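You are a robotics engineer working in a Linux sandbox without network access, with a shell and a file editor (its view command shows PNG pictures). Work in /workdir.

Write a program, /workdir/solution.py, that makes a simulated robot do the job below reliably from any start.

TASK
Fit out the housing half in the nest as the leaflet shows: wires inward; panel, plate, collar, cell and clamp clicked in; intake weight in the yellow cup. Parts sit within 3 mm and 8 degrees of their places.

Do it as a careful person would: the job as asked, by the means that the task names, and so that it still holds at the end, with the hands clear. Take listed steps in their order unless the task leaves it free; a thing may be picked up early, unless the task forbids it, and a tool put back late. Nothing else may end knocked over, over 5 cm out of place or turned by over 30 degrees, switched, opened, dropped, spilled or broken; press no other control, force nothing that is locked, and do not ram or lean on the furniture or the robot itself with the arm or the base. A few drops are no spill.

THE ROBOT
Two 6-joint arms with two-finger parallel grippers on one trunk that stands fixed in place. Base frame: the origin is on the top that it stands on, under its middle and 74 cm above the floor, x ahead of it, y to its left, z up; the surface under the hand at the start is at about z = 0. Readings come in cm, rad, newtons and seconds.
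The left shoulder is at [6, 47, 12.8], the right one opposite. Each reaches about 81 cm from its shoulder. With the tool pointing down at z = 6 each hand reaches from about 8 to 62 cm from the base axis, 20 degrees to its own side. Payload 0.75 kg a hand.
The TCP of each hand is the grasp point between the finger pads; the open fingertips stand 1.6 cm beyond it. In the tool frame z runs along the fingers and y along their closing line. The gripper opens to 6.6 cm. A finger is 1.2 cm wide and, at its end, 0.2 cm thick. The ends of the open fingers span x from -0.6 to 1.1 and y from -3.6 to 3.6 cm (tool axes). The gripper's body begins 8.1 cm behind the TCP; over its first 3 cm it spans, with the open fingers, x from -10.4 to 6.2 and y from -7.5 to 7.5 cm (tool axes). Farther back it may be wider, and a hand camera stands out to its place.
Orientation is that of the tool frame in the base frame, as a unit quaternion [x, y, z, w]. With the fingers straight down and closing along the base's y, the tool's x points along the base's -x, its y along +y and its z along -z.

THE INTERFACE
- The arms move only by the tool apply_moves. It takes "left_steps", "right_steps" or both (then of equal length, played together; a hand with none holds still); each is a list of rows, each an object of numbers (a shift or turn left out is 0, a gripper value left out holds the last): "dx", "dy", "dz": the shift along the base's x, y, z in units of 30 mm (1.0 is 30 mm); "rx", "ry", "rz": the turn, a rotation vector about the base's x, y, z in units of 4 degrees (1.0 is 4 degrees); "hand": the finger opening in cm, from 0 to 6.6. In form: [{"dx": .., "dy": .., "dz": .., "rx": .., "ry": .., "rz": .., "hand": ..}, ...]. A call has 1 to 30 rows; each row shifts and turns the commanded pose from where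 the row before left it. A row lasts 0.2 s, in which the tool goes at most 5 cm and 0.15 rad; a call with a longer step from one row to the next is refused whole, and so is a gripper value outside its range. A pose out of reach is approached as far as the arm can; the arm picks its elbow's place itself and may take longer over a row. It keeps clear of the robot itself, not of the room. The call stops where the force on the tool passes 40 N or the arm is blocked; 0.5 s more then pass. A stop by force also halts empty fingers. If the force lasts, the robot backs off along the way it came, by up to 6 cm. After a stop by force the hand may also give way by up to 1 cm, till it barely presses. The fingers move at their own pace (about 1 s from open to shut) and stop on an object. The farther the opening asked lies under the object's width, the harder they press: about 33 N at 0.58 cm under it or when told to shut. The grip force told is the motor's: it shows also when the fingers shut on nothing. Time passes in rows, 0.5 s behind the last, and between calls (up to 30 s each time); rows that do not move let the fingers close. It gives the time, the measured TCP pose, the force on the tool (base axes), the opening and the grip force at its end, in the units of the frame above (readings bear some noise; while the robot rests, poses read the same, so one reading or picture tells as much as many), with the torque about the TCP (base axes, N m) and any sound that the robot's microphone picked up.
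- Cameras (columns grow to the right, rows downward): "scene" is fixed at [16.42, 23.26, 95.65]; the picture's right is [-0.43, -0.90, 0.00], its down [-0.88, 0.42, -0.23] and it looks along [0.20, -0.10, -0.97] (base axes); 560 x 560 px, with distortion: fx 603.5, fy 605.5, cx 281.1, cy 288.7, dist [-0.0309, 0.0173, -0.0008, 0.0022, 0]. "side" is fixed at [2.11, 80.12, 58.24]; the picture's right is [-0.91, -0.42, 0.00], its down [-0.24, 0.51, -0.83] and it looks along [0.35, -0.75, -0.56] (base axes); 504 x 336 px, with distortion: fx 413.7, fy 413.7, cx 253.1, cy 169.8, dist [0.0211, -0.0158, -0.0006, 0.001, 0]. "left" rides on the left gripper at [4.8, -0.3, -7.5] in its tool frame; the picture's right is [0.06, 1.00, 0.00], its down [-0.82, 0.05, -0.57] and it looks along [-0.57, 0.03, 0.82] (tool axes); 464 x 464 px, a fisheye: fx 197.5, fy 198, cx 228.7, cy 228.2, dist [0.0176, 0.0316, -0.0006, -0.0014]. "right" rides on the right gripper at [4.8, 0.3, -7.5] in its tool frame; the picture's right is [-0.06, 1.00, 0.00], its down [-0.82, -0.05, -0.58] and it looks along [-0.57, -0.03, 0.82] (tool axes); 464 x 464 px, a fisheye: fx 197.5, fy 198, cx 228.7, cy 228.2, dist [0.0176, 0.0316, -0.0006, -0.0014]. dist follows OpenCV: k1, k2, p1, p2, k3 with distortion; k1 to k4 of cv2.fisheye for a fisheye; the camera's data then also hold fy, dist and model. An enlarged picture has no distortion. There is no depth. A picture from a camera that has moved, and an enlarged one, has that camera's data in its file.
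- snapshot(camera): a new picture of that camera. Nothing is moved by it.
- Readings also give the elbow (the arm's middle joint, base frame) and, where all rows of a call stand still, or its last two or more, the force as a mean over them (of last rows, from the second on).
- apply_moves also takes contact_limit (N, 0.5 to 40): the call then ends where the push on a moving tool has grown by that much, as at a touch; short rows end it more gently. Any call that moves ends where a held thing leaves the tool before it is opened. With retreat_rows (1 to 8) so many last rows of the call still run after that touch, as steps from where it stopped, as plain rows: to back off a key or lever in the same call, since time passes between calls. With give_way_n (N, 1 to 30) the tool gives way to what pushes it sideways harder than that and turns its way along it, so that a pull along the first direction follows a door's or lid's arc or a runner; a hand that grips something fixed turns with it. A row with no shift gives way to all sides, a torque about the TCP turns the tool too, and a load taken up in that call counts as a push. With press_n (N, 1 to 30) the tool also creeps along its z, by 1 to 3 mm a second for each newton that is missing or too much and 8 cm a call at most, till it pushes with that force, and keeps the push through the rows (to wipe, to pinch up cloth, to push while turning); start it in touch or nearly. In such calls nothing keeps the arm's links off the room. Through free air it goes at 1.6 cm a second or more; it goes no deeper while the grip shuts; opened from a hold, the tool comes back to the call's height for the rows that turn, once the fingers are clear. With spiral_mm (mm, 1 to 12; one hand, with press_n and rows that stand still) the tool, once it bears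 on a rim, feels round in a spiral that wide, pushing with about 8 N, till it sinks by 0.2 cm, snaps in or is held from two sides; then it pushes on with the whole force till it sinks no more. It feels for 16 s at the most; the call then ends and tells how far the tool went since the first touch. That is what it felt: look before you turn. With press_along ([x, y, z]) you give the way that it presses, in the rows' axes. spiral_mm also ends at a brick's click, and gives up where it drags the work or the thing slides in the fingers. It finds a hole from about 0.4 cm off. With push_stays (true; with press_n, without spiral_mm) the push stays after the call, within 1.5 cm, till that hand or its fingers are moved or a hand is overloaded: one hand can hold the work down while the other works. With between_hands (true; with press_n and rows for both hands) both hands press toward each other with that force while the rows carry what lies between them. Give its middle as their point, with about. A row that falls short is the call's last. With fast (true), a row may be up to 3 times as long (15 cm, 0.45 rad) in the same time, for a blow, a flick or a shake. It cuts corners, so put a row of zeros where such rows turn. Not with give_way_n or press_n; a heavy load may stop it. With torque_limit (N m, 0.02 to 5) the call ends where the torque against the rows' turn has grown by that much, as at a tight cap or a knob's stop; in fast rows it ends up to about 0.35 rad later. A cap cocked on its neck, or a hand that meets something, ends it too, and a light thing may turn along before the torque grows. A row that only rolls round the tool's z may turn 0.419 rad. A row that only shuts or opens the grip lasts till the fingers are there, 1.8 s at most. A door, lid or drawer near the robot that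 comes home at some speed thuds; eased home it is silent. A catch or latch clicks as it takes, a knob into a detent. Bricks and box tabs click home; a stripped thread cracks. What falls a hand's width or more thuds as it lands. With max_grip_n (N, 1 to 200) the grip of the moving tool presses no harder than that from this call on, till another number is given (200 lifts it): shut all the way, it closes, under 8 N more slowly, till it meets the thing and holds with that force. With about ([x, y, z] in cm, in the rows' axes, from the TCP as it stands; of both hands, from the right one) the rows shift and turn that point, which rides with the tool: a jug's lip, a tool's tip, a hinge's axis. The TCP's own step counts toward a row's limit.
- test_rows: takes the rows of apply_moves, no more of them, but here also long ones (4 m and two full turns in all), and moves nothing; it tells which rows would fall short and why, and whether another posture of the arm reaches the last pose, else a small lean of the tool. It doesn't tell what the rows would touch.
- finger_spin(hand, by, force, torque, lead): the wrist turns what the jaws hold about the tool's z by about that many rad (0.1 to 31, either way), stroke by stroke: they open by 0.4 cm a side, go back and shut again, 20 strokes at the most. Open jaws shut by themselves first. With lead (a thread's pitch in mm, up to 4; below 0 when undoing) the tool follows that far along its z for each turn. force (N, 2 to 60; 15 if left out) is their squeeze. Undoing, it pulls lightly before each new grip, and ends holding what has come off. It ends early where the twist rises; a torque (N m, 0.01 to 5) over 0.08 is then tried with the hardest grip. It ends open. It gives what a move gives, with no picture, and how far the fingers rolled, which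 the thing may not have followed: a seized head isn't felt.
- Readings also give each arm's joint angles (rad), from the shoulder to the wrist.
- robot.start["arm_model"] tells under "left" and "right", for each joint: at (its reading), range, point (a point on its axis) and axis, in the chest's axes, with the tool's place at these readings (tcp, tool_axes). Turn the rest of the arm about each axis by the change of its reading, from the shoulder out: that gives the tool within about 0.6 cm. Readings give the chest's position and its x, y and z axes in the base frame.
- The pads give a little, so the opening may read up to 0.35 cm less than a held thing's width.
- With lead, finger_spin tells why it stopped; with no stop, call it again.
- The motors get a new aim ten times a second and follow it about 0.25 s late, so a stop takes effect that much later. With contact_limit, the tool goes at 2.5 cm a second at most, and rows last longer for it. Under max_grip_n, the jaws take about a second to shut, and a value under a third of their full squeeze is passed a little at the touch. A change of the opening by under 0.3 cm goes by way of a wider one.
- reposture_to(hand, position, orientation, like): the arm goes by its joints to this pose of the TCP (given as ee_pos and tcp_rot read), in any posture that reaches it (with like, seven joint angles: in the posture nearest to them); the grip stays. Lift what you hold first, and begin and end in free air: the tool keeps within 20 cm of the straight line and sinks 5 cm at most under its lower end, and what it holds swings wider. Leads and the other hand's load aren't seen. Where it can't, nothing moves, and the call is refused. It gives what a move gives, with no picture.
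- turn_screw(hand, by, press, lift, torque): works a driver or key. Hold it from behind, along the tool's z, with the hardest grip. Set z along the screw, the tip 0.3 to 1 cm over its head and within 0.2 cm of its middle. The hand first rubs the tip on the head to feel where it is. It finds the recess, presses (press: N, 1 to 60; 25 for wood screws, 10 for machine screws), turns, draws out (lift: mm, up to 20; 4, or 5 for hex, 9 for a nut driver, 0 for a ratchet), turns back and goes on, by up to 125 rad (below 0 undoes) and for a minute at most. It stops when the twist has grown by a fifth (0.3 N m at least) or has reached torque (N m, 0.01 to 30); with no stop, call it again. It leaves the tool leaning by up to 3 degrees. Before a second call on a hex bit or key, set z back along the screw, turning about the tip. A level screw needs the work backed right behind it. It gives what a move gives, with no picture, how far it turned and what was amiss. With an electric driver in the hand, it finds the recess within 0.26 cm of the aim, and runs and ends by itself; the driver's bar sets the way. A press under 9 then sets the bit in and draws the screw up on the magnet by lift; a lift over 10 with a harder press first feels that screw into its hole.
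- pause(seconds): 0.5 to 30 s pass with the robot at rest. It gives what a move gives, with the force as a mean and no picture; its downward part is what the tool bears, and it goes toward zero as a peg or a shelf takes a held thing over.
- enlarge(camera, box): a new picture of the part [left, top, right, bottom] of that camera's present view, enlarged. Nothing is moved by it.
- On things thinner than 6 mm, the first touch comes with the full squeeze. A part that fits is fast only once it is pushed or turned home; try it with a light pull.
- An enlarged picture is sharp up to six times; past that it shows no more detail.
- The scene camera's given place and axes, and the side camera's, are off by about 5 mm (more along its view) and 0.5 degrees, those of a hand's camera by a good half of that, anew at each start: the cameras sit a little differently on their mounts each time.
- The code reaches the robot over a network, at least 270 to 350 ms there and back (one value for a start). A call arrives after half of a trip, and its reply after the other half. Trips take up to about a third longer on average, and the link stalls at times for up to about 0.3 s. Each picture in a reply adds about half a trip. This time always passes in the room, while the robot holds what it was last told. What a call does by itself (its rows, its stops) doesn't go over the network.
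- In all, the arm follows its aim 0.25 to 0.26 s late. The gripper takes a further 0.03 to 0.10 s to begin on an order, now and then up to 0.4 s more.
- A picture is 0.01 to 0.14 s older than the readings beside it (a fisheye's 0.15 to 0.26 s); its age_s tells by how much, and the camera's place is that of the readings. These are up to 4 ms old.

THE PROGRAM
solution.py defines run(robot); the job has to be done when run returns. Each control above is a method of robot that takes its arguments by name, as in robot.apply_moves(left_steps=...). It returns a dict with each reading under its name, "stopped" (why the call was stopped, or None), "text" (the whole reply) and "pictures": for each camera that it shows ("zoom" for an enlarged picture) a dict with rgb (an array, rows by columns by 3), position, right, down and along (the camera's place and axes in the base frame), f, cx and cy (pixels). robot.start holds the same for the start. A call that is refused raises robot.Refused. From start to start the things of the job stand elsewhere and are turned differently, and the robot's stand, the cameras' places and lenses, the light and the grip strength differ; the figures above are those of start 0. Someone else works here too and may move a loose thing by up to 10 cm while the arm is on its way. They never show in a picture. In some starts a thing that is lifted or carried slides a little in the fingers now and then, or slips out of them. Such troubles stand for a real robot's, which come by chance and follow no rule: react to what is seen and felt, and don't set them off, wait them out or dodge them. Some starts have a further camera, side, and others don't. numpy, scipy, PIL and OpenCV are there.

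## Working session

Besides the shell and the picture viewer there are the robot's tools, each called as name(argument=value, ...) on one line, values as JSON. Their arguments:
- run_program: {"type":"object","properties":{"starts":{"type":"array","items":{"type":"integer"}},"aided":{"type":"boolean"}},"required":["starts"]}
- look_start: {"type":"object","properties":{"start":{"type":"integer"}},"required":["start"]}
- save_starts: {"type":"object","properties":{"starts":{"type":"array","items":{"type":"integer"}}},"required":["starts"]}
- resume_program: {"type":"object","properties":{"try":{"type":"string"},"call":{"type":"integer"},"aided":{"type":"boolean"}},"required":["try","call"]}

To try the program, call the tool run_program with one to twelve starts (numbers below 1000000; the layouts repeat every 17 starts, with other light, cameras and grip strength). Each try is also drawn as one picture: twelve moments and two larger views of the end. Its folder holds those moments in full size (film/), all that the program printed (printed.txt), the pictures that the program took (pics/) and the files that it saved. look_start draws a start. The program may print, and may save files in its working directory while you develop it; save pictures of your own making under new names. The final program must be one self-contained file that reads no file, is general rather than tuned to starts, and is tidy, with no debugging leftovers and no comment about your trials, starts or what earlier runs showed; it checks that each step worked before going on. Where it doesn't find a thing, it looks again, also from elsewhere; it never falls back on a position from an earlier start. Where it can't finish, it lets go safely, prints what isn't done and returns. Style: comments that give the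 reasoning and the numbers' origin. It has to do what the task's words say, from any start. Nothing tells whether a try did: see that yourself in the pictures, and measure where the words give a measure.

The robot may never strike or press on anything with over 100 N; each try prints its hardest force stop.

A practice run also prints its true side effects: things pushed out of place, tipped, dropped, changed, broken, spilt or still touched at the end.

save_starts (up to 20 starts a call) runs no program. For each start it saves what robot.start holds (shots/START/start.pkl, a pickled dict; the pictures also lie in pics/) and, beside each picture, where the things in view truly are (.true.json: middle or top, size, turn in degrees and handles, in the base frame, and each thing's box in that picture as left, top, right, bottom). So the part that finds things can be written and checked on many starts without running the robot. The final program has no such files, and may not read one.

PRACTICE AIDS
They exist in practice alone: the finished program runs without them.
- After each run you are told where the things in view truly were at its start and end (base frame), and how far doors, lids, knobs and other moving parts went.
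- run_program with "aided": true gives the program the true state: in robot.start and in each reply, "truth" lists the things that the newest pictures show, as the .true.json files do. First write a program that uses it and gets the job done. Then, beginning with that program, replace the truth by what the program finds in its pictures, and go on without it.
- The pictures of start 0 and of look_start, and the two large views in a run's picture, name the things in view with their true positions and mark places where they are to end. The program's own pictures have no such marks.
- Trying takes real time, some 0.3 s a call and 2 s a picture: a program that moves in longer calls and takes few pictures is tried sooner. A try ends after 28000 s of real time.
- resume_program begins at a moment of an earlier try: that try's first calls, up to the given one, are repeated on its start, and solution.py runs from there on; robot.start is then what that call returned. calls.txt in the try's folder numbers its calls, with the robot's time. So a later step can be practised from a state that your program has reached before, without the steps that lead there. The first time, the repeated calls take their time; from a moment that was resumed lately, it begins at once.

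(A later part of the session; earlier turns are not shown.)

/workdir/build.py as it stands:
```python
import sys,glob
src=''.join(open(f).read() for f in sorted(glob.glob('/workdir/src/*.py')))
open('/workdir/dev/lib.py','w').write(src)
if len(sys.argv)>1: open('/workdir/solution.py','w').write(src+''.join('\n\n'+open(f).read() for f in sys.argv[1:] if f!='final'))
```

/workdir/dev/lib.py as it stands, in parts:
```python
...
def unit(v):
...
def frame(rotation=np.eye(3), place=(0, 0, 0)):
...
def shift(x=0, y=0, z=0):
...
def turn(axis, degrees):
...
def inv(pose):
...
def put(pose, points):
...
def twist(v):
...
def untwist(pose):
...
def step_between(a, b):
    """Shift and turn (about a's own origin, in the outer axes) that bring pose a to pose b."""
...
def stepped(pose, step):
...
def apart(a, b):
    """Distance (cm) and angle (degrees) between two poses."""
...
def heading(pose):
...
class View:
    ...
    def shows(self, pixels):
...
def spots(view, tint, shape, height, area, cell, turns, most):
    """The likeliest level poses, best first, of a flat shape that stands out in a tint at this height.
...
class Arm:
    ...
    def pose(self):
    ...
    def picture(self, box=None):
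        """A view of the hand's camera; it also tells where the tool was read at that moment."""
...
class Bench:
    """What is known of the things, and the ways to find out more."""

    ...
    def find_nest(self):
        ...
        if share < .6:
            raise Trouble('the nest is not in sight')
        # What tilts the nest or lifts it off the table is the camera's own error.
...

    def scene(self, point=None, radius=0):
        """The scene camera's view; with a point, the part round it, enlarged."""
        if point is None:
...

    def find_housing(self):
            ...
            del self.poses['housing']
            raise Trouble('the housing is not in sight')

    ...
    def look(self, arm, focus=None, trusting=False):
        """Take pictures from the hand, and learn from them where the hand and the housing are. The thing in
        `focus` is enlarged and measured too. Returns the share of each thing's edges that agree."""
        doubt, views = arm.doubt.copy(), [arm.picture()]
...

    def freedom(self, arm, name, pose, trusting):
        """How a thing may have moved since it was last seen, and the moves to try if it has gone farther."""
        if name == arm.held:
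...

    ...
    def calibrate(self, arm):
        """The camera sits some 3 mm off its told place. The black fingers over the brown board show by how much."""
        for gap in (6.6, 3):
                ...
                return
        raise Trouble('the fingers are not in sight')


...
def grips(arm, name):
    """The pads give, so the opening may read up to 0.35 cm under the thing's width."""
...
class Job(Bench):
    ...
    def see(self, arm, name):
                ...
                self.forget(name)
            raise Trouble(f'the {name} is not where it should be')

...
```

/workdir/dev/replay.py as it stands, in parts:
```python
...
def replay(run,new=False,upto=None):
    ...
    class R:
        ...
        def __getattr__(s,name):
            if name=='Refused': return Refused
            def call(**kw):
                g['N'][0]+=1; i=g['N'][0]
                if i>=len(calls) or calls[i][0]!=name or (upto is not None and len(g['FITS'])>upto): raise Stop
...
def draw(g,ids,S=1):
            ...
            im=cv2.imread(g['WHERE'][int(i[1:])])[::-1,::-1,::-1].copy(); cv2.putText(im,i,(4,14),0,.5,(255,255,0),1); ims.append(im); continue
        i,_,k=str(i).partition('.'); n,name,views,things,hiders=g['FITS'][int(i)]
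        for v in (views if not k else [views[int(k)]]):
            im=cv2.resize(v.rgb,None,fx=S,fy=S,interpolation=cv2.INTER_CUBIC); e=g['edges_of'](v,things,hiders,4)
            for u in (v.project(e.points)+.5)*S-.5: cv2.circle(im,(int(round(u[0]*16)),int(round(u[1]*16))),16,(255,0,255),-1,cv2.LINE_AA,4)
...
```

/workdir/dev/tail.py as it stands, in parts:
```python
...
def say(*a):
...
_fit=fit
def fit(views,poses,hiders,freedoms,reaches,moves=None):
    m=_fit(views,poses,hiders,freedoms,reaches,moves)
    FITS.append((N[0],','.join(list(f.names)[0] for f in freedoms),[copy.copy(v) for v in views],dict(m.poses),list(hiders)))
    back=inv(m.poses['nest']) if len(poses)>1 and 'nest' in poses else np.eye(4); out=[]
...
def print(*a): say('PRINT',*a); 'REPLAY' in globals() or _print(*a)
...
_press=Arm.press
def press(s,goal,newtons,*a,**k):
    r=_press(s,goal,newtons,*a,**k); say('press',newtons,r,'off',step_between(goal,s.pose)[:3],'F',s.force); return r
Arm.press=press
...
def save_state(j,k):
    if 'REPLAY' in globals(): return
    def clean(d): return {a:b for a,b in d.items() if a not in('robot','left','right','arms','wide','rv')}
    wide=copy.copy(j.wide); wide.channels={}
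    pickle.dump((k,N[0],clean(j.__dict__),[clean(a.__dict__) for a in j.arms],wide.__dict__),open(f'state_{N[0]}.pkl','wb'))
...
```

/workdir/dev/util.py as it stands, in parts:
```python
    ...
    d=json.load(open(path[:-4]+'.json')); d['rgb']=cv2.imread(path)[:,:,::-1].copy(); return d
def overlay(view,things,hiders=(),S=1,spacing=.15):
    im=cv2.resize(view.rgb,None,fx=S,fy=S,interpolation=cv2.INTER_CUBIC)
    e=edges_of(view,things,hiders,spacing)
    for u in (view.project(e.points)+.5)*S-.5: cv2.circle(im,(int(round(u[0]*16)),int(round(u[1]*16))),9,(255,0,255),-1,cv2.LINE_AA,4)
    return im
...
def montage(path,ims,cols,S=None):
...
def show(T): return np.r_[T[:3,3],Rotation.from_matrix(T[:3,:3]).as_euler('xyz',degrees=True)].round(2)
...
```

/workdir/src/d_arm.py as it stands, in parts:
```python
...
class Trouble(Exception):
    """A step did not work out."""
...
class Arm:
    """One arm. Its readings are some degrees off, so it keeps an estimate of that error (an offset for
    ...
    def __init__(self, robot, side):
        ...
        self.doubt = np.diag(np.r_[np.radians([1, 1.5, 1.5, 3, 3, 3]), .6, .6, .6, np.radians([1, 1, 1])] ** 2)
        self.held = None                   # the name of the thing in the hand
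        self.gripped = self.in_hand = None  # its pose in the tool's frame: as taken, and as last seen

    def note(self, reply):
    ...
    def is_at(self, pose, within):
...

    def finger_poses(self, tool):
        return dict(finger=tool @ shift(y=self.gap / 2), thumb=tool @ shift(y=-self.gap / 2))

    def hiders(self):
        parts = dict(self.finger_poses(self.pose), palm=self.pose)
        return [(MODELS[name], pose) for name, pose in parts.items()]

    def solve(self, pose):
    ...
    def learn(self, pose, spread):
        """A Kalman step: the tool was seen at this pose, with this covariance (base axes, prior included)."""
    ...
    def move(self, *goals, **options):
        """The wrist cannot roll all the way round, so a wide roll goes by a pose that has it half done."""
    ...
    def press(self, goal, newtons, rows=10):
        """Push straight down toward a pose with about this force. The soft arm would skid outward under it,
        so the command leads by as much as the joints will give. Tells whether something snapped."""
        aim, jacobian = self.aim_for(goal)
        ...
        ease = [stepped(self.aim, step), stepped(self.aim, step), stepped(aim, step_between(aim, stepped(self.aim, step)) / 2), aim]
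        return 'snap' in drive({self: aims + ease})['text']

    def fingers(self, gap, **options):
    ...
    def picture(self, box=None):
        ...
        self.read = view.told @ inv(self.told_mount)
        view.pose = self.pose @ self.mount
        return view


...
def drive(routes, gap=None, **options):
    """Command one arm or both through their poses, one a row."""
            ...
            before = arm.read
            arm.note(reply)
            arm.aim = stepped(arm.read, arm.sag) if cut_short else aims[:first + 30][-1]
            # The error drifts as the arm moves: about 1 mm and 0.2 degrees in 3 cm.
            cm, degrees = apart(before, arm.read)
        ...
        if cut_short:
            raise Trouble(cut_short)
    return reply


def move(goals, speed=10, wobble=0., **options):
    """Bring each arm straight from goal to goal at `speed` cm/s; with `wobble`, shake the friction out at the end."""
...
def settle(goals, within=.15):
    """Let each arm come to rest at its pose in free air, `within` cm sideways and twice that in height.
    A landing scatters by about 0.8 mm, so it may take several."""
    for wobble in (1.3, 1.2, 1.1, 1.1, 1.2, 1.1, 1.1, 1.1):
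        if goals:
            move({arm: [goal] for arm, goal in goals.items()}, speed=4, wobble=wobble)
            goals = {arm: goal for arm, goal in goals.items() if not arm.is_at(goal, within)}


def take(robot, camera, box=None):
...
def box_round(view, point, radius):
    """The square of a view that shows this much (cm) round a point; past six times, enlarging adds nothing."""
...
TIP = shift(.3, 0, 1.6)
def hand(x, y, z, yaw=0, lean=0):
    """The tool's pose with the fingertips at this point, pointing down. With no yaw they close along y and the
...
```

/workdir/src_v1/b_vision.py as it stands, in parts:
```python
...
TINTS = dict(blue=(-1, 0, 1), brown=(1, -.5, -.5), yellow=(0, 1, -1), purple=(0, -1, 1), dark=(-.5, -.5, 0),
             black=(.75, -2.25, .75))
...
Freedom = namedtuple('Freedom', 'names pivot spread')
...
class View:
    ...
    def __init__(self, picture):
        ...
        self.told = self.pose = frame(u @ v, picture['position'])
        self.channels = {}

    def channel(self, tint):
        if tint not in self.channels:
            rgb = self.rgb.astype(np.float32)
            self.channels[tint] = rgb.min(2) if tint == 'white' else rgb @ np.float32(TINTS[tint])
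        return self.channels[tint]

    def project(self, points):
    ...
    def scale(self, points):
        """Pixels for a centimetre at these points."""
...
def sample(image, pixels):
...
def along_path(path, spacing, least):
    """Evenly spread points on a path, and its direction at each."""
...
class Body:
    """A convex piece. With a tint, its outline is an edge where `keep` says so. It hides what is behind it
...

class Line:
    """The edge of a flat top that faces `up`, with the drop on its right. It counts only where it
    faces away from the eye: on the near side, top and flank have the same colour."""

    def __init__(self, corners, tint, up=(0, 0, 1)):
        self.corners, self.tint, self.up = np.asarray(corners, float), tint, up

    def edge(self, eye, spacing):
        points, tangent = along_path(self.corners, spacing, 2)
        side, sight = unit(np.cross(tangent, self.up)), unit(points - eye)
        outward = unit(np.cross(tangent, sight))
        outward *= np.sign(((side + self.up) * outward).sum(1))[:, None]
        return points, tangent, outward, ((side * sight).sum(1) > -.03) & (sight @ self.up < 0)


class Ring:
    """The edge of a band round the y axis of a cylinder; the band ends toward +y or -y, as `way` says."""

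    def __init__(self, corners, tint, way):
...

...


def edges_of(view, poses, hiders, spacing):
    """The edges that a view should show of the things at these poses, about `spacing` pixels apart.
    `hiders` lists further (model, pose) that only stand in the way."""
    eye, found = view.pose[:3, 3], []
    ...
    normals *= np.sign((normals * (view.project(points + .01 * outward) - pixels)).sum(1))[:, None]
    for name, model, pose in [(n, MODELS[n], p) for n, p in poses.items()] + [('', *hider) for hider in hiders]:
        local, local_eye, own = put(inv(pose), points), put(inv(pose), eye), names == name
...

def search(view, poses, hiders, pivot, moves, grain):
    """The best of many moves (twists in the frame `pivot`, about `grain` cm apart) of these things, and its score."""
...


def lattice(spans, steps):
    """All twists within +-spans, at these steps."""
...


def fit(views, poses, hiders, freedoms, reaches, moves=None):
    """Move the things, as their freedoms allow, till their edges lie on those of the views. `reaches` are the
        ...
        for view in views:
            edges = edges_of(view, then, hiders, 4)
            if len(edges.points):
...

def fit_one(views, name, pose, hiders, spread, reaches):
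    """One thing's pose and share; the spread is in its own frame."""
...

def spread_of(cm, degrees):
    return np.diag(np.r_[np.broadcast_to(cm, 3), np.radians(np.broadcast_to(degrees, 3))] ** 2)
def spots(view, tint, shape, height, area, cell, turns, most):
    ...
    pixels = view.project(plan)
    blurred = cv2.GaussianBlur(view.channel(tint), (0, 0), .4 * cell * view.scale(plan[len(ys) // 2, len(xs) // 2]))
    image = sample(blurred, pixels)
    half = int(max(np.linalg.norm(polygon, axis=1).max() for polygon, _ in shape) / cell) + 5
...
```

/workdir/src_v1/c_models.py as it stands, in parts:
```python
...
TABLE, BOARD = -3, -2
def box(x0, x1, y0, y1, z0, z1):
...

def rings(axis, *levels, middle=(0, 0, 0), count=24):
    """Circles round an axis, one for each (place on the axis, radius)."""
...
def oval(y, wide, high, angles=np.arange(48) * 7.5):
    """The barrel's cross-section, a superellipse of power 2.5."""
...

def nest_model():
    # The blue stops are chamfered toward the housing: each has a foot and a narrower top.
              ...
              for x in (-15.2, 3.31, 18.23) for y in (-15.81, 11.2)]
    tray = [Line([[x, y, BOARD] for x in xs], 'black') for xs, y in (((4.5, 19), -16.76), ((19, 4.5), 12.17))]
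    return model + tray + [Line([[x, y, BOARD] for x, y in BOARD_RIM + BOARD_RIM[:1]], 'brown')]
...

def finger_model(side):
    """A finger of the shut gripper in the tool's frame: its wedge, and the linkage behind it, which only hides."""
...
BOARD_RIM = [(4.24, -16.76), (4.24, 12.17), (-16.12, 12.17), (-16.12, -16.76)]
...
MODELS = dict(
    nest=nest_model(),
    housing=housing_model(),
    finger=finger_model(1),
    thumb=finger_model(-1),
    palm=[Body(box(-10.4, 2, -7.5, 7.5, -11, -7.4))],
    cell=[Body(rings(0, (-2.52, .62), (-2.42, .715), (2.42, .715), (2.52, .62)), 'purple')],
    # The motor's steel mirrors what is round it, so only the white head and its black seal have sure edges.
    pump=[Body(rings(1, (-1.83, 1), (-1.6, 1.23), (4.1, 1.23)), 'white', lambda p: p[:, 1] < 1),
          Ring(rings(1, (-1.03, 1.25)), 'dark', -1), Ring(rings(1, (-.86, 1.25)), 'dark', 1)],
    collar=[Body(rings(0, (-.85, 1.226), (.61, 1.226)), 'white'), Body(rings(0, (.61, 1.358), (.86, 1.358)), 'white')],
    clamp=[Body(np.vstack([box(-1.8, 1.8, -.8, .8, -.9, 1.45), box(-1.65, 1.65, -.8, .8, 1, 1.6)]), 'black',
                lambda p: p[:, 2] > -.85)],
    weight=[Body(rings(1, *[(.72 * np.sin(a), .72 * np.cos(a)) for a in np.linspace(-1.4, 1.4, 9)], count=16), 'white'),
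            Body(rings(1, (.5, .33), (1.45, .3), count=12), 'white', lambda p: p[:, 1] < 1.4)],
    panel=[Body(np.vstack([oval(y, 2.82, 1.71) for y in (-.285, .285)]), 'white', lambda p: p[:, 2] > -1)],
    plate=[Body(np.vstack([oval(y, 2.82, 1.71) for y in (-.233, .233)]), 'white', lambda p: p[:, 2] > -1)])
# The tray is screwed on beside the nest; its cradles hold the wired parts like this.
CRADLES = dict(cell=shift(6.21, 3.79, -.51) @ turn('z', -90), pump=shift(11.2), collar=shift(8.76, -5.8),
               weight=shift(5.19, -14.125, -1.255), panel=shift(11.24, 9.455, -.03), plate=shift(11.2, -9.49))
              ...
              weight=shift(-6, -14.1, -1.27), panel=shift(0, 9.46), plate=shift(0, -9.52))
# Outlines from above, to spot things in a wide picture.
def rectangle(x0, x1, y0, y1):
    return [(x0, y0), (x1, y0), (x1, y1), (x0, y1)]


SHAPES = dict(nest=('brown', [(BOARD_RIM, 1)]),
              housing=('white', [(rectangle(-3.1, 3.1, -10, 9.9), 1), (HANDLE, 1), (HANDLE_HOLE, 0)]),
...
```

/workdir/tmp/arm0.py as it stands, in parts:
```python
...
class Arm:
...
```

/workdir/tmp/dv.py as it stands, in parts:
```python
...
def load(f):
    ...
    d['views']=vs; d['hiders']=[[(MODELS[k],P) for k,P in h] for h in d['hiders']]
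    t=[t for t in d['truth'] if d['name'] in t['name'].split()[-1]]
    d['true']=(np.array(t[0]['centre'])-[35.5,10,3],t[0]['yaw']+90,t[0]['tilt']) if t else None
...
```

View /workdir/tmp/m.png

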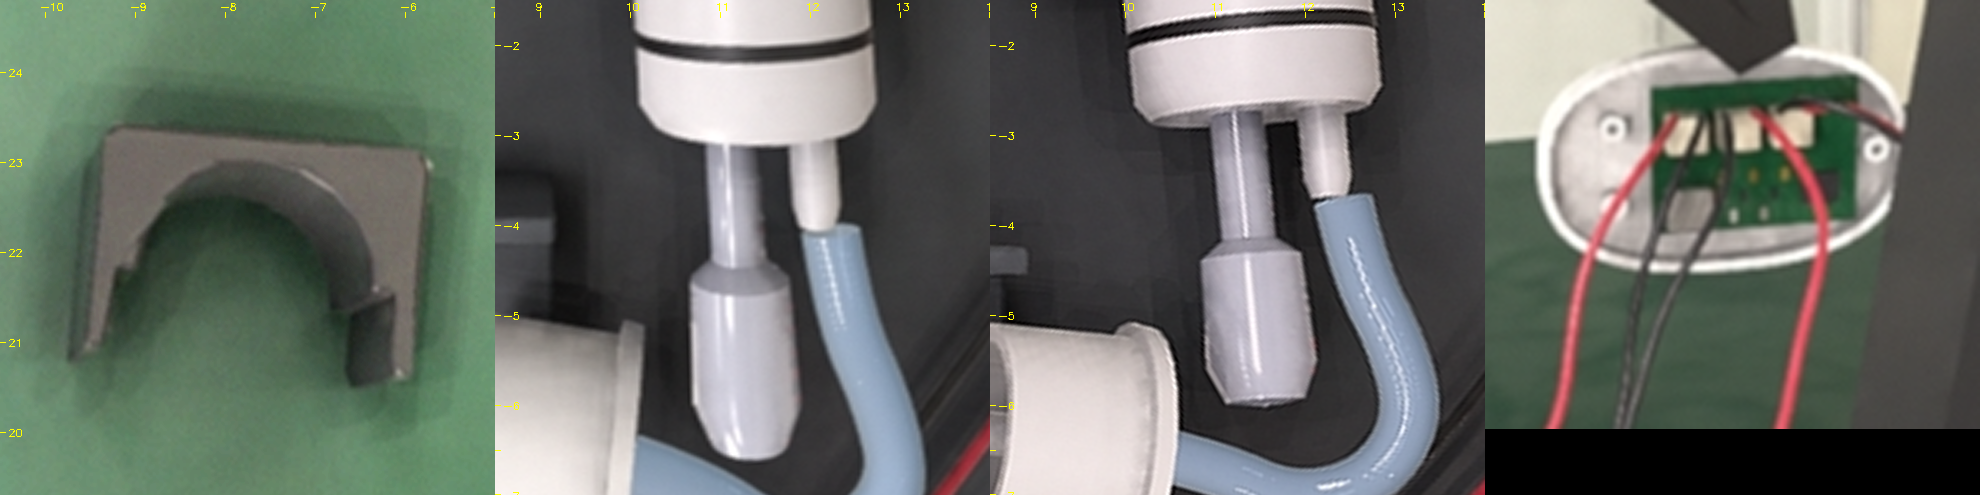

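```bash
cd /workdir && cp -r src src_v2 && python3 - <<'E'
p='src/b_vision.py'; s=open(p).read()
def rep(a,b,n=1):
    global s
    assert s.count(a)>=1,(a,s.count(a))
    s=s.replace(a,b)
rep('''        self.channels = {}

    def channel(self, tint):
        if tint not in self.channels:
            rgb = self.rgb.astype(np.float32)
            self.channels[tint] = rgb.min(2) if tint == 'white' else rgb @ np.float32(TINTS[tint])
        return self.channels[tint]
''','''        self.hiders = []  # (model, pose) of things that only stand in the way
        self.channels = {}

    def channel(self, tint, blur=0):
        key = tint, round(blur, 1)
        if key not in self.channels:
            rgb = self.rgb.astype(np.float32)
            image = rgb.min(2) if tint == 'white' else rgb @ np.float32(TINTS[tint])
            self.channels[key] = cv2.GaussianBlur(image, (0, 0), key[1]) if key[1] else image
        return self.channels[key]
''')
rep('''def edges_of(view, poses, hiders, spacing):
    """The edges that a view should show of the things at these poses, about `spacing` pixels apart.
    `hiders` lists further (model, pose) that only stand in the way."""''','''def edges_of(view, poses, spacing):
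    """The edges that a view should show of the things at these poses, about `spacing` pixels apart."""''')
rep("[('', *hider) for hider in hiders]","[('', *hider) for hider in view.hiders]")
old=s[s.index("def search(view"):s.index("def lattice(")]
rep(old,'''def evidence(view, poses, pivot, moves, grain):
    """How well the view shows these things after each of many moves (twists in the frame `pivot`, about
    `grain` cm apart): the sum of the steps across their edges, and the number of edge points."""
    width = max(1, grain * view.scale([pose[:3, 3] for pose in poses.values()]))
    edges = edges_of(view, poses, 1.5 * width)
    turns = Rotation.from_rotvec(moves[:, 3:]).as_matrix()
    score, stride = np.zeros(len(moves)), len(edges.points) // 300 + 1
    for tint in set(edges.tints[::stride]):
        own = np.flatnonzero(edges.tints[::stride] == tint) * stride
        image = view.channel(tint, .5 * width)
        local = put(inv(pivot), edges.points[own])
        pixels = view.project(put(pivot, local @ turns.transpose(0, 2, 1) + moves[:, None, :3]))
        aside = .8 * width * edges.normals[own]
        # Clipped, so that many fair edges count for more than a few glaring ones.
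        score += np.clip(sample(image, pixels - aside) - sample(image, pixels + aside), -25, 25).sum(1)
    return score, len(edges.points[::stride])


def search(view, poses, pivot, moves, grain):
    """The best of these moves; none, if the view would show next to nothing of the things."""
    score, count = evidence(view, poses, pivot, moves, grain)
    return moves[score.argmax()] * (count >= 5)


def hunt(views, name, guesses, shifts, grain):
    """Guesses at a thing's pose, each after the shift (in the first camera's axes) that suits the views best,
    in the order of their merit. Dividing by the root of the count is fair to long and short outlines."""
    axes, ranked = views[0].pose[:3, :3], []
    for guess in guesses:
        scores, counts = zip(*(evidence(view, {name: guess}, frame(axes), shifts, grain) for view in views))
        score = np.sum(scores, axis=0) / np.sqrt(sum(counts) + 1)
        ranked.append((score.max(), shift(*axes @ shifts[score.argmax(), :3]) @ guess))
    return [pose for _, pose in sorted(ranked, key=lambda entry: -entry[0])]


''')
rep("def fit(views, poses, hiders, freedoms, reaches, moves=None):","def fit(views, poses, freedoms, reaches, moves=None):")
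rep("edges_of(view, then, hiders, 4)","edges_of(view, then, 4)")
old=s[s.index("def fit_one("):s.index("def spread_of(")]
rep(old,'''def fit_best(views, name, guesses, spread, reaches):
    """One thing's pose and share, from the guess that ends best: most edges that agree, and few that do not.
    The spread is about the thing's own origin, in the outer axes."""
    matches = [fit(views, {name: pose}, [Freedom([name], shift(*pose[:3, 3]), spread)], reaches) for pose in guesses]
    best = max(matches, key=lambda match: match.counts[name] * match.shares[name] ** 2)
    return best.poses[name], best.shares[name]


''')
rep("blurred = cv2.GaussianBlur(view.channel(tint), (0, 0), .4 * cell * view.scale(plan[len(ys) // 2, len(xs) // 2]))\n    image = sample(blurred, pixels)",
    "image = sample(view.channel(tint, .4 * cell * view.scale(plan[len(ys) // 2, len(xs) // 2])), pixels)")
open(p,'w').write(s)

p='src/c_models.py'; s=open(p).read()
rep('''    tray = [Line(''','''    model += [Body(piece) for piece in cradle_boxes()]
    tray = [Line(''')
rep('''def nest_model():''','''def cradle_boxes():
    """The cradles on the tray: saddles with a horn at each end for the round parts, slots for the ovals."""
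    boxes = [box(9.6, 12.8, y - .15, y + .15, BOARD, -1) for y in (-10.05, -8.95, 8.9, 10)]
    for x0, x1, y, top in ((9.6, 12.8, 3.6, -.3), (9.6, 12.8, -.6, -.3), (5.2, 7.2, 5.5, -.6), (5.2, 7.2, 2, -.6)):
        boxes += [box(*xs, y - .28, y + .28, BOARD, z) for xs, z in (((x0, x1), -1.25), ((x0, x0 + .3), top), ((x1 - .3, x1), top))]
    return boxes + [box(8, 9.2, *ys, BOARD, z) for ys, z in (((-7.4, -4.2), -1.25), ((-7.4, -7.1), -.6), ((-4.5, -4.2), -.6))]


def nest_model():''')
rep('''def finger_model(side):''','''def clamp_model():
    """A U: its back, two legs, and two shoulders that round its inside. Shadow blurs the edge of its feet."""
    sections = [[(-1.8, 1.27), (-1.8, 1.45), (-1.65, 1.6), (1.65, 1.6), (1.8, 1.45), (1.8, 1.27)]]
    for side in (-1, 1):
        sections += [np.multiply(rectangle(1.55, 1.8, -.9, 1.45), [side, 1]), np.multiply([(1.6, -.1), (.5, 1.35), (1.6, 1.35)], [side, 1])]
    return [Body([(x, y, z) for x, z in section for y in (-.8, .8)], 'black', lambda p: p[:, 2] > -.85) for section in sections]


def finger_model(side):''')
rep('''def rings(axis''','''def rectangle(x0, x1, y0, y1):
    return [(x0, y0), (x1, y0), (x1, y1), (x0, y1)]


def rings(axis''')
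rep('''# Outlines from above, to spot things in a wide picture.
def rectangle(x0, x1, y0, y1):
    return [(x0, y0), (x1, y0), (x1, y1), (x0, y1)]


''','''# Outlines from above, to spot things in a wide picture.
''')
old=s[s.index("    # The motor's steel mirrors"):s.index("    collar=[Body")]
rep(old,'''    # The motor's steel mirrors what is round it, so only the white head and its black seal have sure edges.
    # The start of the blue tube, off the axis, shows how the pump is rolled.
    pump=[Body(rings(1, (-1.83, 1), (-1.6, 1.23), (4.1, 1.23)), 'white', lambda p: p[:, 1] < 1),
          Ring(rings(1, (-1.03, 1.25)), 'dark', -1), Ring(rings(1, (-.86, 1.25)), 'dark', 1),
          Body(rings(1, (-5.3, .45), (-3.5, .57), (-1.9, .3), count=8)),
          Body(rings(1, (-3.4, .3), (-2.82, .3), middle=(.63, 0, .4), count=12), 'blue', lambda p: p[:, 1] > -3.35)],
''')
old=s[s.index("    clamp=[Body("):s.index("    weight=[Body")]
rep(old,"    clamp=clamp_model(),\n")
old=s[s.index("    panel=[Body("):s.index("# The tray is screwed")]
rep(old,'''    # The green board and the yellow ring tell which face of an oval has the wires.
    panel=[Body(np.vstack([oval(y, 2.82, 1.71) for y in (-.285, .285)]), 'white'),
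           Line([(x, -.3, z) for x, z in rectangle(-1.1, 2.1, -1, 1.2) + [(-1.1, -1)]], 'dark', (0, -1, 0), True)],
    plate=[Body(np.vstack([oval(y, 2.82, 1.71) for y in (-.233, .233)]), 'white'),
           Line(rings(1, (.25, 1.25)), 'yellow', (0, 1, 0), True)],
    # Only to keep clear of: the board with the tray, the leaflet that leans behind it, and the other kit.
    room=[Body(box(*size)) for size in ((-16.12, 19.2, -16.76, 12.17, TABLE, BOARD), (19.5, 22, -50, 35, TABLE, 4),
                                        (22, 45, -50, 35, TABLE, 25), (-14, 19, -50, -20, TABLE, 4.5))])
''')
s+='''

def attitudes(z, y, x):
    """All turns about z, then y, then x by the listed degrees."""
    return [turn('ZYX', (a, b, c)) for a in z for b in y for c in x]


# How a part may be turned after a fall of a few centimetres, from level at the heading that it had.
# Wires and tubes keep a part from swinging right round; a round part's roll does not show.
ATTITUDES = dict(cell=attitudes(range(-80, 91, 10), range(-30, 31, 10), [0]),
                 pump=attitudes(range(-140, 141, 10), [0], range(-30, 31, 10)),
                 collar=attitudes(range(-90, 91, 15), range(-90, 91, 15), [0]),
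                 clamp=attitudes(range(-84, 91, 12), (-20, 0, 20), range(-110, 111, 22)),
                 panel=attitudes(range(-72, 73, 12), (-20, 0, 20), range(-120, 121, 15)))
ATTITUDES['plate'] = ATTITUDES['panel']
'''
open(p,'w').write(s)

p='src/b_vision.py'; s=open(p).read()
old=s[s.index("class Line:"):s.index("class Ring:")]
rep(old,'''class Line:
    """The edge of a flat top that faces `up`, with the drop on its right. It counts only where it faces away
    from the eye, for on the near side top and flank have the same colour; that of a `patch` counts all round."""

    def __init__(self, corners, tint, up=(0, 0, 1), patch=False):
        self.corners, self.tint, self.up, self.patch = np.asarray(corners, float), tint, up, patch

    def edge(self, eye, spacing):
        points, tangent = along_path(self.corners, spacing, 2)
        side, sight = unit(np.cross(tangent, self.up)), unit(points - eye)
        outward = unit(np.cross(tangent, sight))
        outward *= np.sign(((side if self.patch else side + self.up) * outward).sum(1))[:, None]
        # A patch lies in a recess, so it shows only from well in front.
        shown = sight @ self.up < -.5 if self.patch else ((side * sight).sum(1) > -.03) & (sight @ self.up < 0)
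        return points, tangent, outward, shown


''')
open(p,'w').write(s)
E
python3 build.py; python3 - <<'E'
import sys; sys.path.insert(0,'/workdir/dev')
from util import *
for n in ('panel','plate'):
    L=MODELS[n][1]; p,t,o,k=L.edge(np.array(L.up)*20.,.5); print(n,((p-L.corners.mean(0))*o).sum(1).round(1)[:6],k.all())
E
```

```text
panel [0.9 0.9 0.9 0.9 0.9 0.9] True
plate [1.2 1.2 1.2 1.2 1.2 1.2] True
```

```bash
cd /workdir && python3 - <<'E'
p='src/d_arm.py'; s=open(p).read()
def rep(a,b):
    global s
    assert s.count(a)>=1,(a,s.count(a))
    s=s.replace(a,b)
rep('''        self.held = None                   # the name of the thing in the hand
        self.gripped = self.in_hand = None  # its pose in the tool's frame: as taken, and as last seen
''','''        self.held = self.width = None       # the name of the thing in the hand, and its width between the pads
        self.gripped = self.in_hand = None  # its pose in the tool's frame: as taken, and as last seen
        self.goal = None                    # where it is to be set down, if not in its place
        self.snapped = False                # whether a snap was heard since it was taken
''')
rep('''    def finger_poses(self, tool):
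        return dict(finger=tool @ shift(y=self.gap / 2), thumb=tool @ shift(y=-self.gap / 2))

    def hiders(self):
        parts = dict(self.finger_poses(self.pose), palm=self.pose)
        return [(MODELS[name], pose) for name, pose in parts.items()]
''','''    def grips(self):
        """The pads give, so the opening may read up to 0.35 cm under the thing's width."""
        return max(self.width - .45, .15) < self.gap < self.width + .35

    def hiders(self):
        parts = dict(finger_poses(self.pose, self.gap), palm=self.pose)
        return [(MODELS[name], pose) for name, pose in parts.items()]
''')
rep('''so the command leads by as much as the joints will give. Tells whether something snapped."""''','''so the command leads by as much as the joints will give."""''')
rep('''        return 'snap' in drive({self: aims + ease})['text']
''','''        drive({self: aims + ease})
''')
rep('''        view.pose = self.pose @ self.mount
        return view
''','''        view.pose, view.hiders = self.pose @ self.mount, self.hiders()
        return view


def finger_poses(tool, gap):
    return dict(finger=tool @ shift(y=gap / 2), thumb=tool @ shift(y=-gap / 2))
''')
rep('''            arm.note(reply)
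''','''            arm.note(reply)
            arm.snapped |= 'snap' in reply['text']
''')
rep('''            raise Trouble(cut_short)
    return reply
''','''            raise Trouble(cut_short)
''')
rep('''    A landing scatters by about 0.8 mm, so it may take several."""
    for wobble in (1.3, 1.2, 1.1, 1.1, 1.2, 1.1, 1.1, 1.1):
        if goals:
            move({arm: [goal] for arm, goal in goals.items()}, speed=4, wobble=wobble)
            goals = {arm: goal for arm, goal in goals.items() if not arm.is_at(goal, within)}
''','''    A landing scatters by about 0.8 mm, so it may take several. One that stays far off has met something."""
    sags = {arm: arm.sag for arm in goals}
    for landing, wobble in enumerate((1.3, 1.2, 1.1, 1.1, 1.2, 1.1, 1.1, 1.1)):
        if goals:
            move({arm: [goal] for arm, goal in goals.items()}, speed=4, wobble=wobble)
            goals = {arm: goal for arm, goal in goals.items() if not arm.is_at(goal, within)}
        for arm in goals:
            if landing and np.linalg.norm((arm.sag - sags[arm])[:3]) > .7:
                arm.sag = sags[arm]
                raise Trouble(f'the {arm.side} hand has met something')
''')
open(p,'w').write(s)
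E
cat > src/e_look.py <<'E'


# ---------------------------------------------------------------- looking
BENCH = (-30, 25, -35, 50)  # the part of the table, round the nest, that is searched for loose things
# Beside its own shoulder each hand is out of the scene camera's way (base frame).
PARKS = dict(left=hand(16, 64, 28, yaw=-40), right=hand(22, -32, 28))


def levelled(pose, height):
    return shift(*pose[:2, 3], height) @ turn('z', heading(pose))


def distance(a, b):
    """Between two poses, as seen from above."""
    return np.linalg.norm((a - b)[:2, 3])


class Bench:
    """What is known of the things, and the ways to find out more."""

    def __init__(self, robot):
        self.robot = robot
        self.left, self.right = self.arms = Arm(robot, 'left'), Arm(robot, 'right')
        self.poses = {}      # where each resting thing was last seen
        self.level = set()   # those of them whose height and tilt are given by what they lie on
        self.inside = set()  # the parts that are seated in the housing
        self.last = {}       # where things were before they went out of sight

    def expect(self, name, pose):
        self.poses[name] = pose
        self.level.add(name)

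    def forget(self, name):
        self.level.discard(name)
        if name in self.poses:
            self.last[name] = self.poses.pop(name)

    def resting(self):
        """The poses of all that rests, with the parts that are seated in the housing."""
        inside = self.inside if 'housing' in self.poses else ()
        return {**self.poses, **{name: self.poses['housing'] @ PLACES[name] for name in inside}}

    def park(self, arm):
        if apart(arm.read, PARKS[arm.side])[0] > 5:
            # Back along the fingers first: that is away from the work, and within reach.
            if arm.pose[2, 3] < 9:
                arm.move(shift(z=max(5 - arm.pose[2, 3], 0)) @ arm.pose @ shift(z=-4), speed=6)
            arm.move(arm.base @ PARKS[arm.side], speed=15)

    def scene(self, point=None, radius=0):
        """The scene camera's view; with a point, the part round it, enlarged."""
        if point is None:
            self.wide = view = take(self.robot, 'scene')
        else:
            view = take(self.robot, 'scene', box_round(self.wide, point, radius))
        view.pose = self.scene_pose
        return view

    def find_nest(self):
        view = take(self.robot, 'scene')
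        spot = spots(view, *SHAPES['nest'], 1, (5, 60, -45, 60), .5, range(0, 180, 5), 1)[0] @ shift(z=-BOARD)
        ways = spot, spot @ shift(*2 * np.mean(BOARD_RIM, 0)) @ turn('z', 180)
        seen, share = fit_best([view], 'nest', ways, spread_of([1, 1, .7], [.5, .5, 3]), (1.2, .6, .3, .2))
        if share < .6:
            raise Trouble('the nest is not in sight')
        # What tilts the nest or lifts it off the table is the camera's own error.
        self.scene_pose = inv(seen) @ view.told
        ray = unit(seen[:3, 3] - view.told[:3, 3])
        place = seen[:3, 3] + ray * (-TABLE - seen[2, 3]) / ray[2]
        self.left.base = self.right.base = inv(shift(*place) @ turn('z', heading(seen)))
        for name, pose in dict(CRADLES, nest=np.eye(4)).items():
            self.expect(name, pose)

    def find(self, name):
        for arm in self.arms:
            self.park(arm)
        view = self.scene()
        if name == 'housing':
            self.find_housing(view)
        elif not (name == 'clamp' and self.find_on_table(view)):
            self.find_fallen(name)

    def find_housing(self, view):
        """It lies on the table, 1 cm lower than in the nest, or tipped by the board or a stop under it."""
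        guesses = [spot @ shift(z=.5) for spot in spots(view, *SHAPES['housing'], -1.5, BENCH, .4, range(0, 360, 5), 2)]
        pose, share = fit_best([view], 'housing', guesses, spread_of([1, 1, .4], [2, 2, 3]), (.6, .3, .2))
        if share < .45:
            raise Trouble('the housing is not in sight')
        self.poses['housing'] = pose

    def find_on_table(self, wide):
        """The clamp, on its feet or on its side. Black on dark green is faint from afar, so the likeliest spots are
        each enlarged. Tells whether it was found."""
        # Its origin is 0.9 cm over its feet and 0.8 cm from its sides.
        ways = [shift(z=height) @ turn('ZX', (yaw, tilt))
                for height, tilt, span in ((.9, 0, 90), (.8, 90, 180)) for yaw in range(-span, span, 10)]
        likeliest = spots(wide, *SHAPES['clamp'], TABLE + 2, BENCH, .2, range(-90, 90, 10), 24)
        free = relief(self.resting())
        likeliest = [spot for spot in likeliest if height_over(free, put(spot, box(-1, 1, -1, 1, -2, -2))) > -.1]
        for spot in [self.last[name] for name in self.last if name == 'clamp'] + likeliest[:8]:
            spot = shift(*spot[:2, 3], TABLE)
            view = self.scene(spot[:3, 3] + [0, 0, 1], 7)
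            guesses = hunt([view], 'clamp', [spot @ way for way in ways], lattice([4, 4, 0, 0, 0, 0], [.15] * 6), .15)
            # The shifts were across the line of sight; slide each guess along that line, back onto the table.
            sight = view.pose[:3, 3] - spot[:3, 3]
            guesses = [shift(*sight * (TABLE + .8 + .1 * guess[2, 2] - guess[2, 3]) / sight[2]) @ guess for guess in guesses[:5]]
            pose, share = fit_best([view], 'clamp', guesses, spread_of([.2, .2, .03], [.3, .3, 6]), (.25, .15, .1))
            if share > .75 and height_over(free, put(shift(*pose[:2, 3]), box(-1, 1, -1, 1, TABLE, TABLE))) > -.1:
                self.expect('clamp', pose)
                return True
        return False

    def find_fallen(self, name):
        """A part that has fallen lies within some 6 cm of where it was, at any height and tilt. The scene camera
        shows roughly where; with two slanting views from the hand, the whole pose shows."""
        if name not in self.last:
            raise Trouble(f'the {name} is not in sight')
        arm, spot = self.left, levelled(self.last[name], -.5)
        others = {other: pose for other, pose in self.resting().items() if other not in ('nest', 'housing')}
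        above = self.scene(spot[:3, 3], 10)
        above.hiders = [(MODELS[other], pose) for other, pose in others.items()]
        likely = hunt([above], name, [spot @ way for way in ATTITUDES[name][::2]], lattice([6.5, 6.5, 0, 0, 0, 0], [.25] * 6), .25)
        for _ in range(3):
            likely = [pose for pose in likely if all(distance(pose, other) > 1.2 for other in others.values())]
            if not likely:
                break
            middle = likely[0][:3, 3]
            others['tried', len(others)] = likely[0]
            self.park(arm)
            views = [self.scene(middle, 5)]
            for yaw in (-90, 0):
                # 4 cm back, the fingers are out of the way and the camera looks down at about 45 degrees.
                arm.move(hand(*middle[:2], 5, yaw, -8) @ shift(x=4), gap=6.6, speed=12)
                self.look(arm)
                views.append(arm.picture(box_round(self.near, middle, 5.5)))
            pose, share = self.pose_in(views, name, [shift(*middle - spot[:3, 3]) @ spot @ way for way in ATTITUDES[name]])
            if share > .55:
                self.poses[name] = pose
                return
        raise Trouble(f'the {name} is not in sight')

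    def pose_in(self, views, name, guesses):
        guesses = hunt(views, name, guesses, lattice([.8, .8, 2.1, 0, 0, 0], [.2, .2, .3, 1, 1, 1]), .2)
        for view in views:
            view.hiders = view.hiders + [(MODELS[other], pose) for other, pose in self.resting().items()]
        return fit_best(views, name, guesses[:10], spread_of(.3, 8), (.4, .25, .15, .1))

    def look(self, arm, focus=None, trusting=False):
        """Take pictures from the hand, and learn from them where the hand and the housing are. The thing in
        `focus` is enlarged and measured too. Returns the share of each thing's edges that agree."""
        doubt, self.near = arm.doubt.copy(), arm.picture()
        shares = self.locate(arm, [self.near], 'housing' if arm.held == 'housing' else None)
        if focus and focus != 'housing':
            pose = arm.pose @ arm.in_hand if focus == arm.held else self.poses[focus]
            close = arm.picture(box_round(self.near, pose[:3, 3], 4))
            arm.doubt = doubt
            shares = self.locate(arm, [self.near, close], focus, trusting)
        return shares

    def see(self, arm, name, trusting=False):
        """Measure a thing. When `trusting`, a held thing is taken to sit in the fingers as it did."""
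        if name == arm.held and not arm.grips():
            raise Trouble(f'the {name} has left the fingers')
        if self.look(arm, name, trusting)[name] < .45 and not trusting:
            self.forget(name)
            raise Trouble(f'the {name} is not where it should be')

    def freedom(self, arm, name, pose, trusting):
        """How a thing may have moved since it was last seen, and the moves to try if it has gone farther."""
        if name == arm.held:
            # Between flat pads a thing can only slide along them and turn about their closing line.
            # Such a turn does not show where that line is the axis of the round cell or collar.
            tilt = 0 if name in ('cell', 'collar') and abs(arm.gripped[1, 0]) > .9 else 3 if name == 'housing' else 1
            spread = spread_of([.15, .04, .08], [1, tilt + .01, 1.5]) * (.05 if trusting else 4 if name == 'housing' else 1)
            return Freedom([name], arm.pose @ TIP, spread), lattice([.9, 0, .9, 0, .42 * bool(tilt), 0], [.15, 1, .3, 1, .07, 1])
        # The housing is light and has play in the nest, so it may always have slid a little.
        cm, degrees, names = (.15, 1, [name, *self.inside]) if name == 'housing' else (.25, 4, [name])
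        tipped = spread_of(.3, 2) if name == 'housing' else spread_of(.15, 3)
        spread = spread_of([cm, cm, .03], [.3, .3, degrees]) if name in self.level else tipped
        farther = lattice([1.5, 1.5, 0, 0, 0, .07 * degrees], [.15, .15, 1, 1, 1, .018 * degrees])
        return Freedom(names, shift(*pose[:3, 3]), spread), farther

    def locate(self, arm, views, focus, trusting=False):
        tool, resting = arm.pose, self.resting()
        carried = {other.held: other.pose @ other.gripped for other in self.arms if other.held}
        poses = {**resting, **{name: pose for name, pose in carried.items() if name == focus}}
        hiders = self.left.hiders() + self.right.hiders() + [(MODELS[name], carried[name]) for name in set(carried) - {focus}]
        for view in views:
            view.pose, view.hiders = tool @ arm.mount, hiders
        loose = {name: self.freedom(arm, name, poses[name], trusting) for name in ('housing', focus) if name in poses}
        effect = arm.effect(arm.angles)
        prior = effect @ arm.doubt @ effect.T
        # An error of the hand shows as a move of all that rests, the other way.
        pivot = frame(arm.base[:3, :3], tool[:3, 3])
        freedoms = [freedom for freedom, _ in loose.values()] + [Freedom(list(resting), pivot, prior)]
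        moves = np.zeros((len(freedoms), 6))
        if len(views) > 1:
            match = fit(views, poses, freedoms, (.4, .25, .12, .07))
        else:
            # Any such error looks much like a turn of the camera, so only turns are tried: by all edges,
            # then by each thing's alone, in case another has moved.
            span, eye = np.clip(3 * np.sqrt(np.trace(prior[3:, 3:]) / 3) + .02, .05, .16), views[0].pose
            turns = lattice([0, 0, 0, span, span, .6 * span], [1, 1, 1, .016, .016, .03])
            matches = []
            for guides in (resting, *({name: pose} for name, pose in self.poses.items())):
                moves[-1] = untwist(inv(pivot) @ eye @ twist(search(views[0], guides, eye, turns, .35)) @ inv(eye) @ pivot)
                matches.append(fit(views, poses, freedoms, (.7, .45, .3, .15, .1), moves))
                if matches[-1].shares['nest'] > .65:
                    break
            match = max(matches, key=lambda match: match.counts.total())
        for index, (name, (freedom, farther)) in enumerate(loose.items()):
            if match.shares[name] < .6 and name == (focus or 'housing') and not trusting:
                moved = match.poses[name] @ inv(poses[name]) @ freedom.pivot
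                far = search(views[-1], {name: match.poses[name]}, moved, farther, .2)
                moves = match.moves.copy()
                moves[index] = untwist(twist(moves[index]) @ twist(far))
                wider = [*freedoms[:index], freedom._replace(spread=freedom.spread + np.diag(moves[index] ** 2)), *freedoms[index + 1:]]
                match = max(match, fit(views, poses, wider, (.3, .2, .12, .07), moves), key=lambda match: match.counts.total())
        back = inv(match.poses['nest'])
        arm.learn(back @ tool, match.spreads[-1])
        for name in loose:
            if name == arm.held:
                arm.in_hand = inv(tool) @ match.poses[name]
                # Small differences are the fit's own errors, and must not add up from look to look.
                if name == 'housing' or (np.array(apart(arm.in_hand, arm.gripped)) > [.3, 5]).any():
                    arm.gripped = arm.in_hand
            else:
                step = step_between(self.poses[name], back @ match.poses[name])
                self.poses[name] = stepped(self.poses[name], step * [1, 1, 0, 0, 0, 1] if name in self.level else step)
        for view in views:
            view.pose = arm.pose @ arm.mount
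        return match.shares

    def calibrate(self, arm):
        """The camera sits some 3 mm off its told place. The black fingers over the brown board show by how much."""
        for gap in (6.6, 3):
            arm.fingers(gap)
            view = arm.picture()
            view.pose = arm.mount
            view = arm.picture(box_round(view, TIP[:3, 3], 4.8))
            view.pose, view.hiders = arm.mount, []
            fingers = finger_poses(np.eye(4), arm.gap)
            start = search(view, fingers, arm.mount, lattice([.8, .8, .9, 0, 0, 0], [.1, .1, .3, 1, 1, 1]), .12)
            match = fit([view], fingers, [Freedom(fingers, arm.mount, spread_of(.5, .05))], (.25, .12, .06, .04), [start])
            if min(match.shares.values()) > .6:
                arm.mount = arm.mount @ inv(twist(match.moves[0]))
                return
        raise Trouble('the fingers are not in sight')
E
cat >> src/c_models.py <<'E'


def relief(things):
    """How high these things stand over each 2 mm square of the table, out to 50 cm from the nest's origin."""
    heights, pieces = np.full((500, 500), TABLE, np.float32), []
    for name, pose in dict(things, room=np.eye(4)).items():
        for piece in MODELS[name]:
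            corners = put(pose, piece.corners)
            # The housing's floor is at least 1.2 cm under its rim.
            pieces.append((corners[:, 2].max() - 1.2 * (isinstance(piece, Body) and piece.hollow), corners, piece))
    for top, corners, piece in sorted(pieces, key=lambda entry: entry[0]):
        outline = np.int32(16 * (corners[:, :2] / .2 + 250))
        if isinstance(piece, Body):
            cv2.fillConvexPoly(heights, cv2.convexHull(outline), top, shift=4)
        else:
            cv2.polylines(heights, [outline], False, top, shift=4)
    return heights


def height_over(heights, points):
    """The least height of these points over a relief."""
    columns, rows = np.clip(np.round(points[:, :2] / .2).astype(int) + 250, 0, 499).T
    return (points[:, 2] - heights[rows, columns]).min()
E
python3 - <<'E'
p='/workdir/dev/tail.py'; s=open(p).read()
s=s.replace("def fit(views,poses,hiders,freedoms,reaches,moves=None):\n    m=_fit(views,poses,hiders,freedoms,reaches,moves)","def fit(views,poses,freedoms,reaches,moves=None):\n    m=_fit(views,poses,freedoms,reaches,moves)")
s=s.replace("dict(m.poses),list(hiders)))","dict(m.poses)))")
s=s.replace("r=_press(s,goal,newtons,*a,**k); say('press',newtons,r,","r=_press(s,goal,newtons,*a,**k); say('press',newtons,s.snapped,")
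s=s.replace("'wide','rv')","'wide','rv','near')")
s=s.replace("wide=copy.copy(j.wide); wide.channels={}","wide=copy.copy(j.wide); wide.channels={}; wide.hiders=[]")
open(p,'w').write(s)
p='/workdir/dev/replay.py'; s=open(p).read()
s=s.replace("n,name,views,things,hiders=g","n,name,views,things=g").replace("(v,things,hiders,4)","(v,things,4)")
s=s.replace("            if name=='Refused': return Refused\n","            if name=='Refused': return Refused\n            if name=='calls': return [(0,0,calls[min(g['N'][0],len(calls)-1)][2])]\n")
open(p,'w').write(s)
p='/workdir/dev/util.py'; s=open(p).read()
s=s.replace("def overlay(view,things,hiders=(),S=1,spacing=.15):","def overlay(view,things,S=1,spacing=4):").replace("edges_of(view,things,hiders,spacing)","edges_of(view,things,spacing)").replace(",9,(255,0,255)",",14,(255,0,255)")
open(p,'w').write(s)
p='/workdir/tmp/dv.py'; s=open(p).read()
s=s.replace("    t=[t for","    for v,h in zip(vs,d['hiders']): v.hiders=h\n    t=[t for")
open(p,'w').write(s)
E
cat > tmp/tf.py <<'E'
"""offline test of the fallen-part finder on the drop samples"""
from dv import *
import sys
ims=[]
for f in sorted(sum((glob.glob(a) for a in sys.argv[1:]),[])):
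    d=load(f); name=d['name']; vs=d['views']; above=vs[-1]; hands=vs[1:-1:2]
    b=Bench.__new__(Bench); b.poses={k:v for k,v in d['resting'].items() if k!=name}; b.inside=set()
    spot=levelled(d['at'],-.5); t=time.time()
    others={o:p for o,p in b.poses.items() if o not in('nest','housing')}
    likely=hunt([above],name,[spot@w for w in ATTITUDES[name][::2]],lattice([6.5,6.5,0,0,0,0],[.25]*6),.25)
    likely=[p for p in likely if all(distance(p,o)>1.2 for o in others.values())]
    middle=likely[0][:3,3]; t1=time.time()
    pose,share=b.pose_in([above]+hands,name,[shift(*middle-spot[:3,3])@spot@w for w in ATTITUDES[name]])
    print(f.split('/')[1][4:],name,'true',d['true'],'rough',middle.round(1),'->',show(pose).round(1),f'{share:.2f} {t1-t:.1f}s {time.time()-t1:.1f}s')
    for v in [above]+hands[:1]:
        im=overlay(v,{name:pose},2); c=(v.project(pose[:3,3])*2).astype(int); r=int(8*v.scale(pose[:3,3])); im=cv2.getRectSubPix(im,(2*r,2*r),tuple(map(float,c))); ims.append(im)
montage('/workdir/tmp/m.png',ims,8,240)
E
python3 build.py; python3 tmp/tf.py 'runs/026*/drop_cell.pkl' 'runs/026*/drop_pump.pkl' 'runs/026*/drop_collar.pkl' 'runs/026*/drop_clamp.pkl'
```

```text
start1 cell true (array([-8.6,  6.9,  0.2]), -2.0, 3) rough [-8.6  6.9 -0.8] -> [-8.5  6.8 -0.3  5.3 -1.9 -1.8] 0.95 2.6s 6.2s
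start1 clamp true (array([-8.9, 20.7, -1.7]), 22.0, 0) rough [-9.2 20.2 -0.7] -> [-9.  20.9 -2.1  9.1 -0.7 22.2] 0.79 12.8s 25.5s
start1 pump true (array([11.3, -1.2,  0.1]), 2.0, 8) rough [11.7 -1.  -0.5] -> [11.3 -1.  -0.1 -9.6  2.4  1.6] 0.83 4.4s 13.4s
start10 cell true (array([ 6.2,  4.4, -0.5]), 269.0, 0) rough [ 6.2  4.5 -0.4] -> [  6.2   4.4  -0.4   1.7   4.4 -89.6] 0.97 2.1s 6.7s
start10 clamp true (array([-7.7, 22.1, -2.2]), -7.0, 90) rough [-8.  21.4 -0.3] -> [ -7.9  21.4  -1.4 -96.8   1.2  -5.8] 0.58 10.1s 25.2s
start10 pump true (array([11.3, -1.2,  0.1]), 1.0, 8) rough [11.3 -0.9 -0.6] -> [ 11.3  -1.   -0.1 -12.1   4.8  -1.6] 0.83 4.6s 10.5s
start11 cell true (array([ 6.2,  4. , -0.5]), -90.0, 30) rough [ 6.3  4.1 -0.4] -> [  6.2   3.9  -0.5  -2.7   3.  -88.9] 0.97 1.9s 5.6s
start11 clamp true (array([-4.4, 18.9, -2.2]), 88.0, 90) rough [-2.   3.2  0.1] -> [ -1.5   2.7  -1.4  22.4  21.8 -80.1] 0.76 8.5s 20.0s
start11 collar true (array([ 8.7, -5. ,  0.5]), -15.0, 12) rough [ 8.2 -5.   1. ] -> [  8.8  -5.1   0.2  -1.1  14.8 -15.1] 0.86 2.1s 6.1s
start12 cell true (array([ 5.4,  4.2, -0.3]), 123.0, 94) rough [ 5.5  4.4 -0.6] -> [   5.4    4.2   -0.2    4.6   -9.8 -126.7] 0.71 1.4s 5.8s
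start12 clamp true (array([-19.9,   9.3,  -2.2]), -22.0, 90) rough [-13.9   8.3   1.7] -> [-13.    8.3   0.8  18.9 -13.7   0.8] 0.60 9.8s 15.8s
start12 pump true (array([11.3, -1.2,  0.1]), 1.0, 6) rough [11.5 -0.9 -0.6] -> [11.3 -1.  -0.1 -9.5  5.3 -1.8] 0.86 3.9s 10.6s
start13 cell true (array([1. , 7.2, 0. ]), 231.0, 106) rough [ 1.   7.1 -0.1] -> [  1.1   7.2  -0.6   2.2 -20.7  -0.9] 0.97 1.6s 4.7s
start13 clamp true (array([-7.5,  7.5,  0. ]), -10.0, 71) rough [-7.   7.8 -0.8] -> [ -7.2   7.6  -0.6  61.7 -11.2  -2.8] 0.57 9.2s 19.0s
start13 collar true (array([ 8.9, -5.7,  0. ]), 0.0, 1) rough [ 8.9 -5.7 -0.4] -> [ 8.8 -5.8 -0.1 -0.4 -0.6 -0.6] 0.96 2.0s 6.6s
start14 cell true (array([ 6.3,  3.2, -0.5]), -90.0, 28) rough [ 6.3  3.3 -0.5] -> [  6.2   3.2  -0.5  -1.2   2.6 -88.8] 0.99 1.5s 5.1s
start14 clamp true (array([-12. ,  23.4,  -1.7]), -14.0, 0) rough [-12.4  23.1  -0.7] -> [-11.9  23.4  -2.   -0.6  -7.1 -14.9] 0.63 8.6s 20.7s
start14 pump true (array([11.3, -1.1,  0.2]), 1.0, 11) rough [11.6 -0.9 -0.4] -> [ 11.3  -0.9   0.  -12.7   2.2  -0.8] 0.83 4.4s 9.6s
start16 cell true (array([ 6.2,  3.6, -0.5]), -89.0, 17) rough [ 6.   3.4 -0.4] -> [  6.2   3.6  -0.6  -4.4   2.  -88.9] 0.86 1.5s 5.1s
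```

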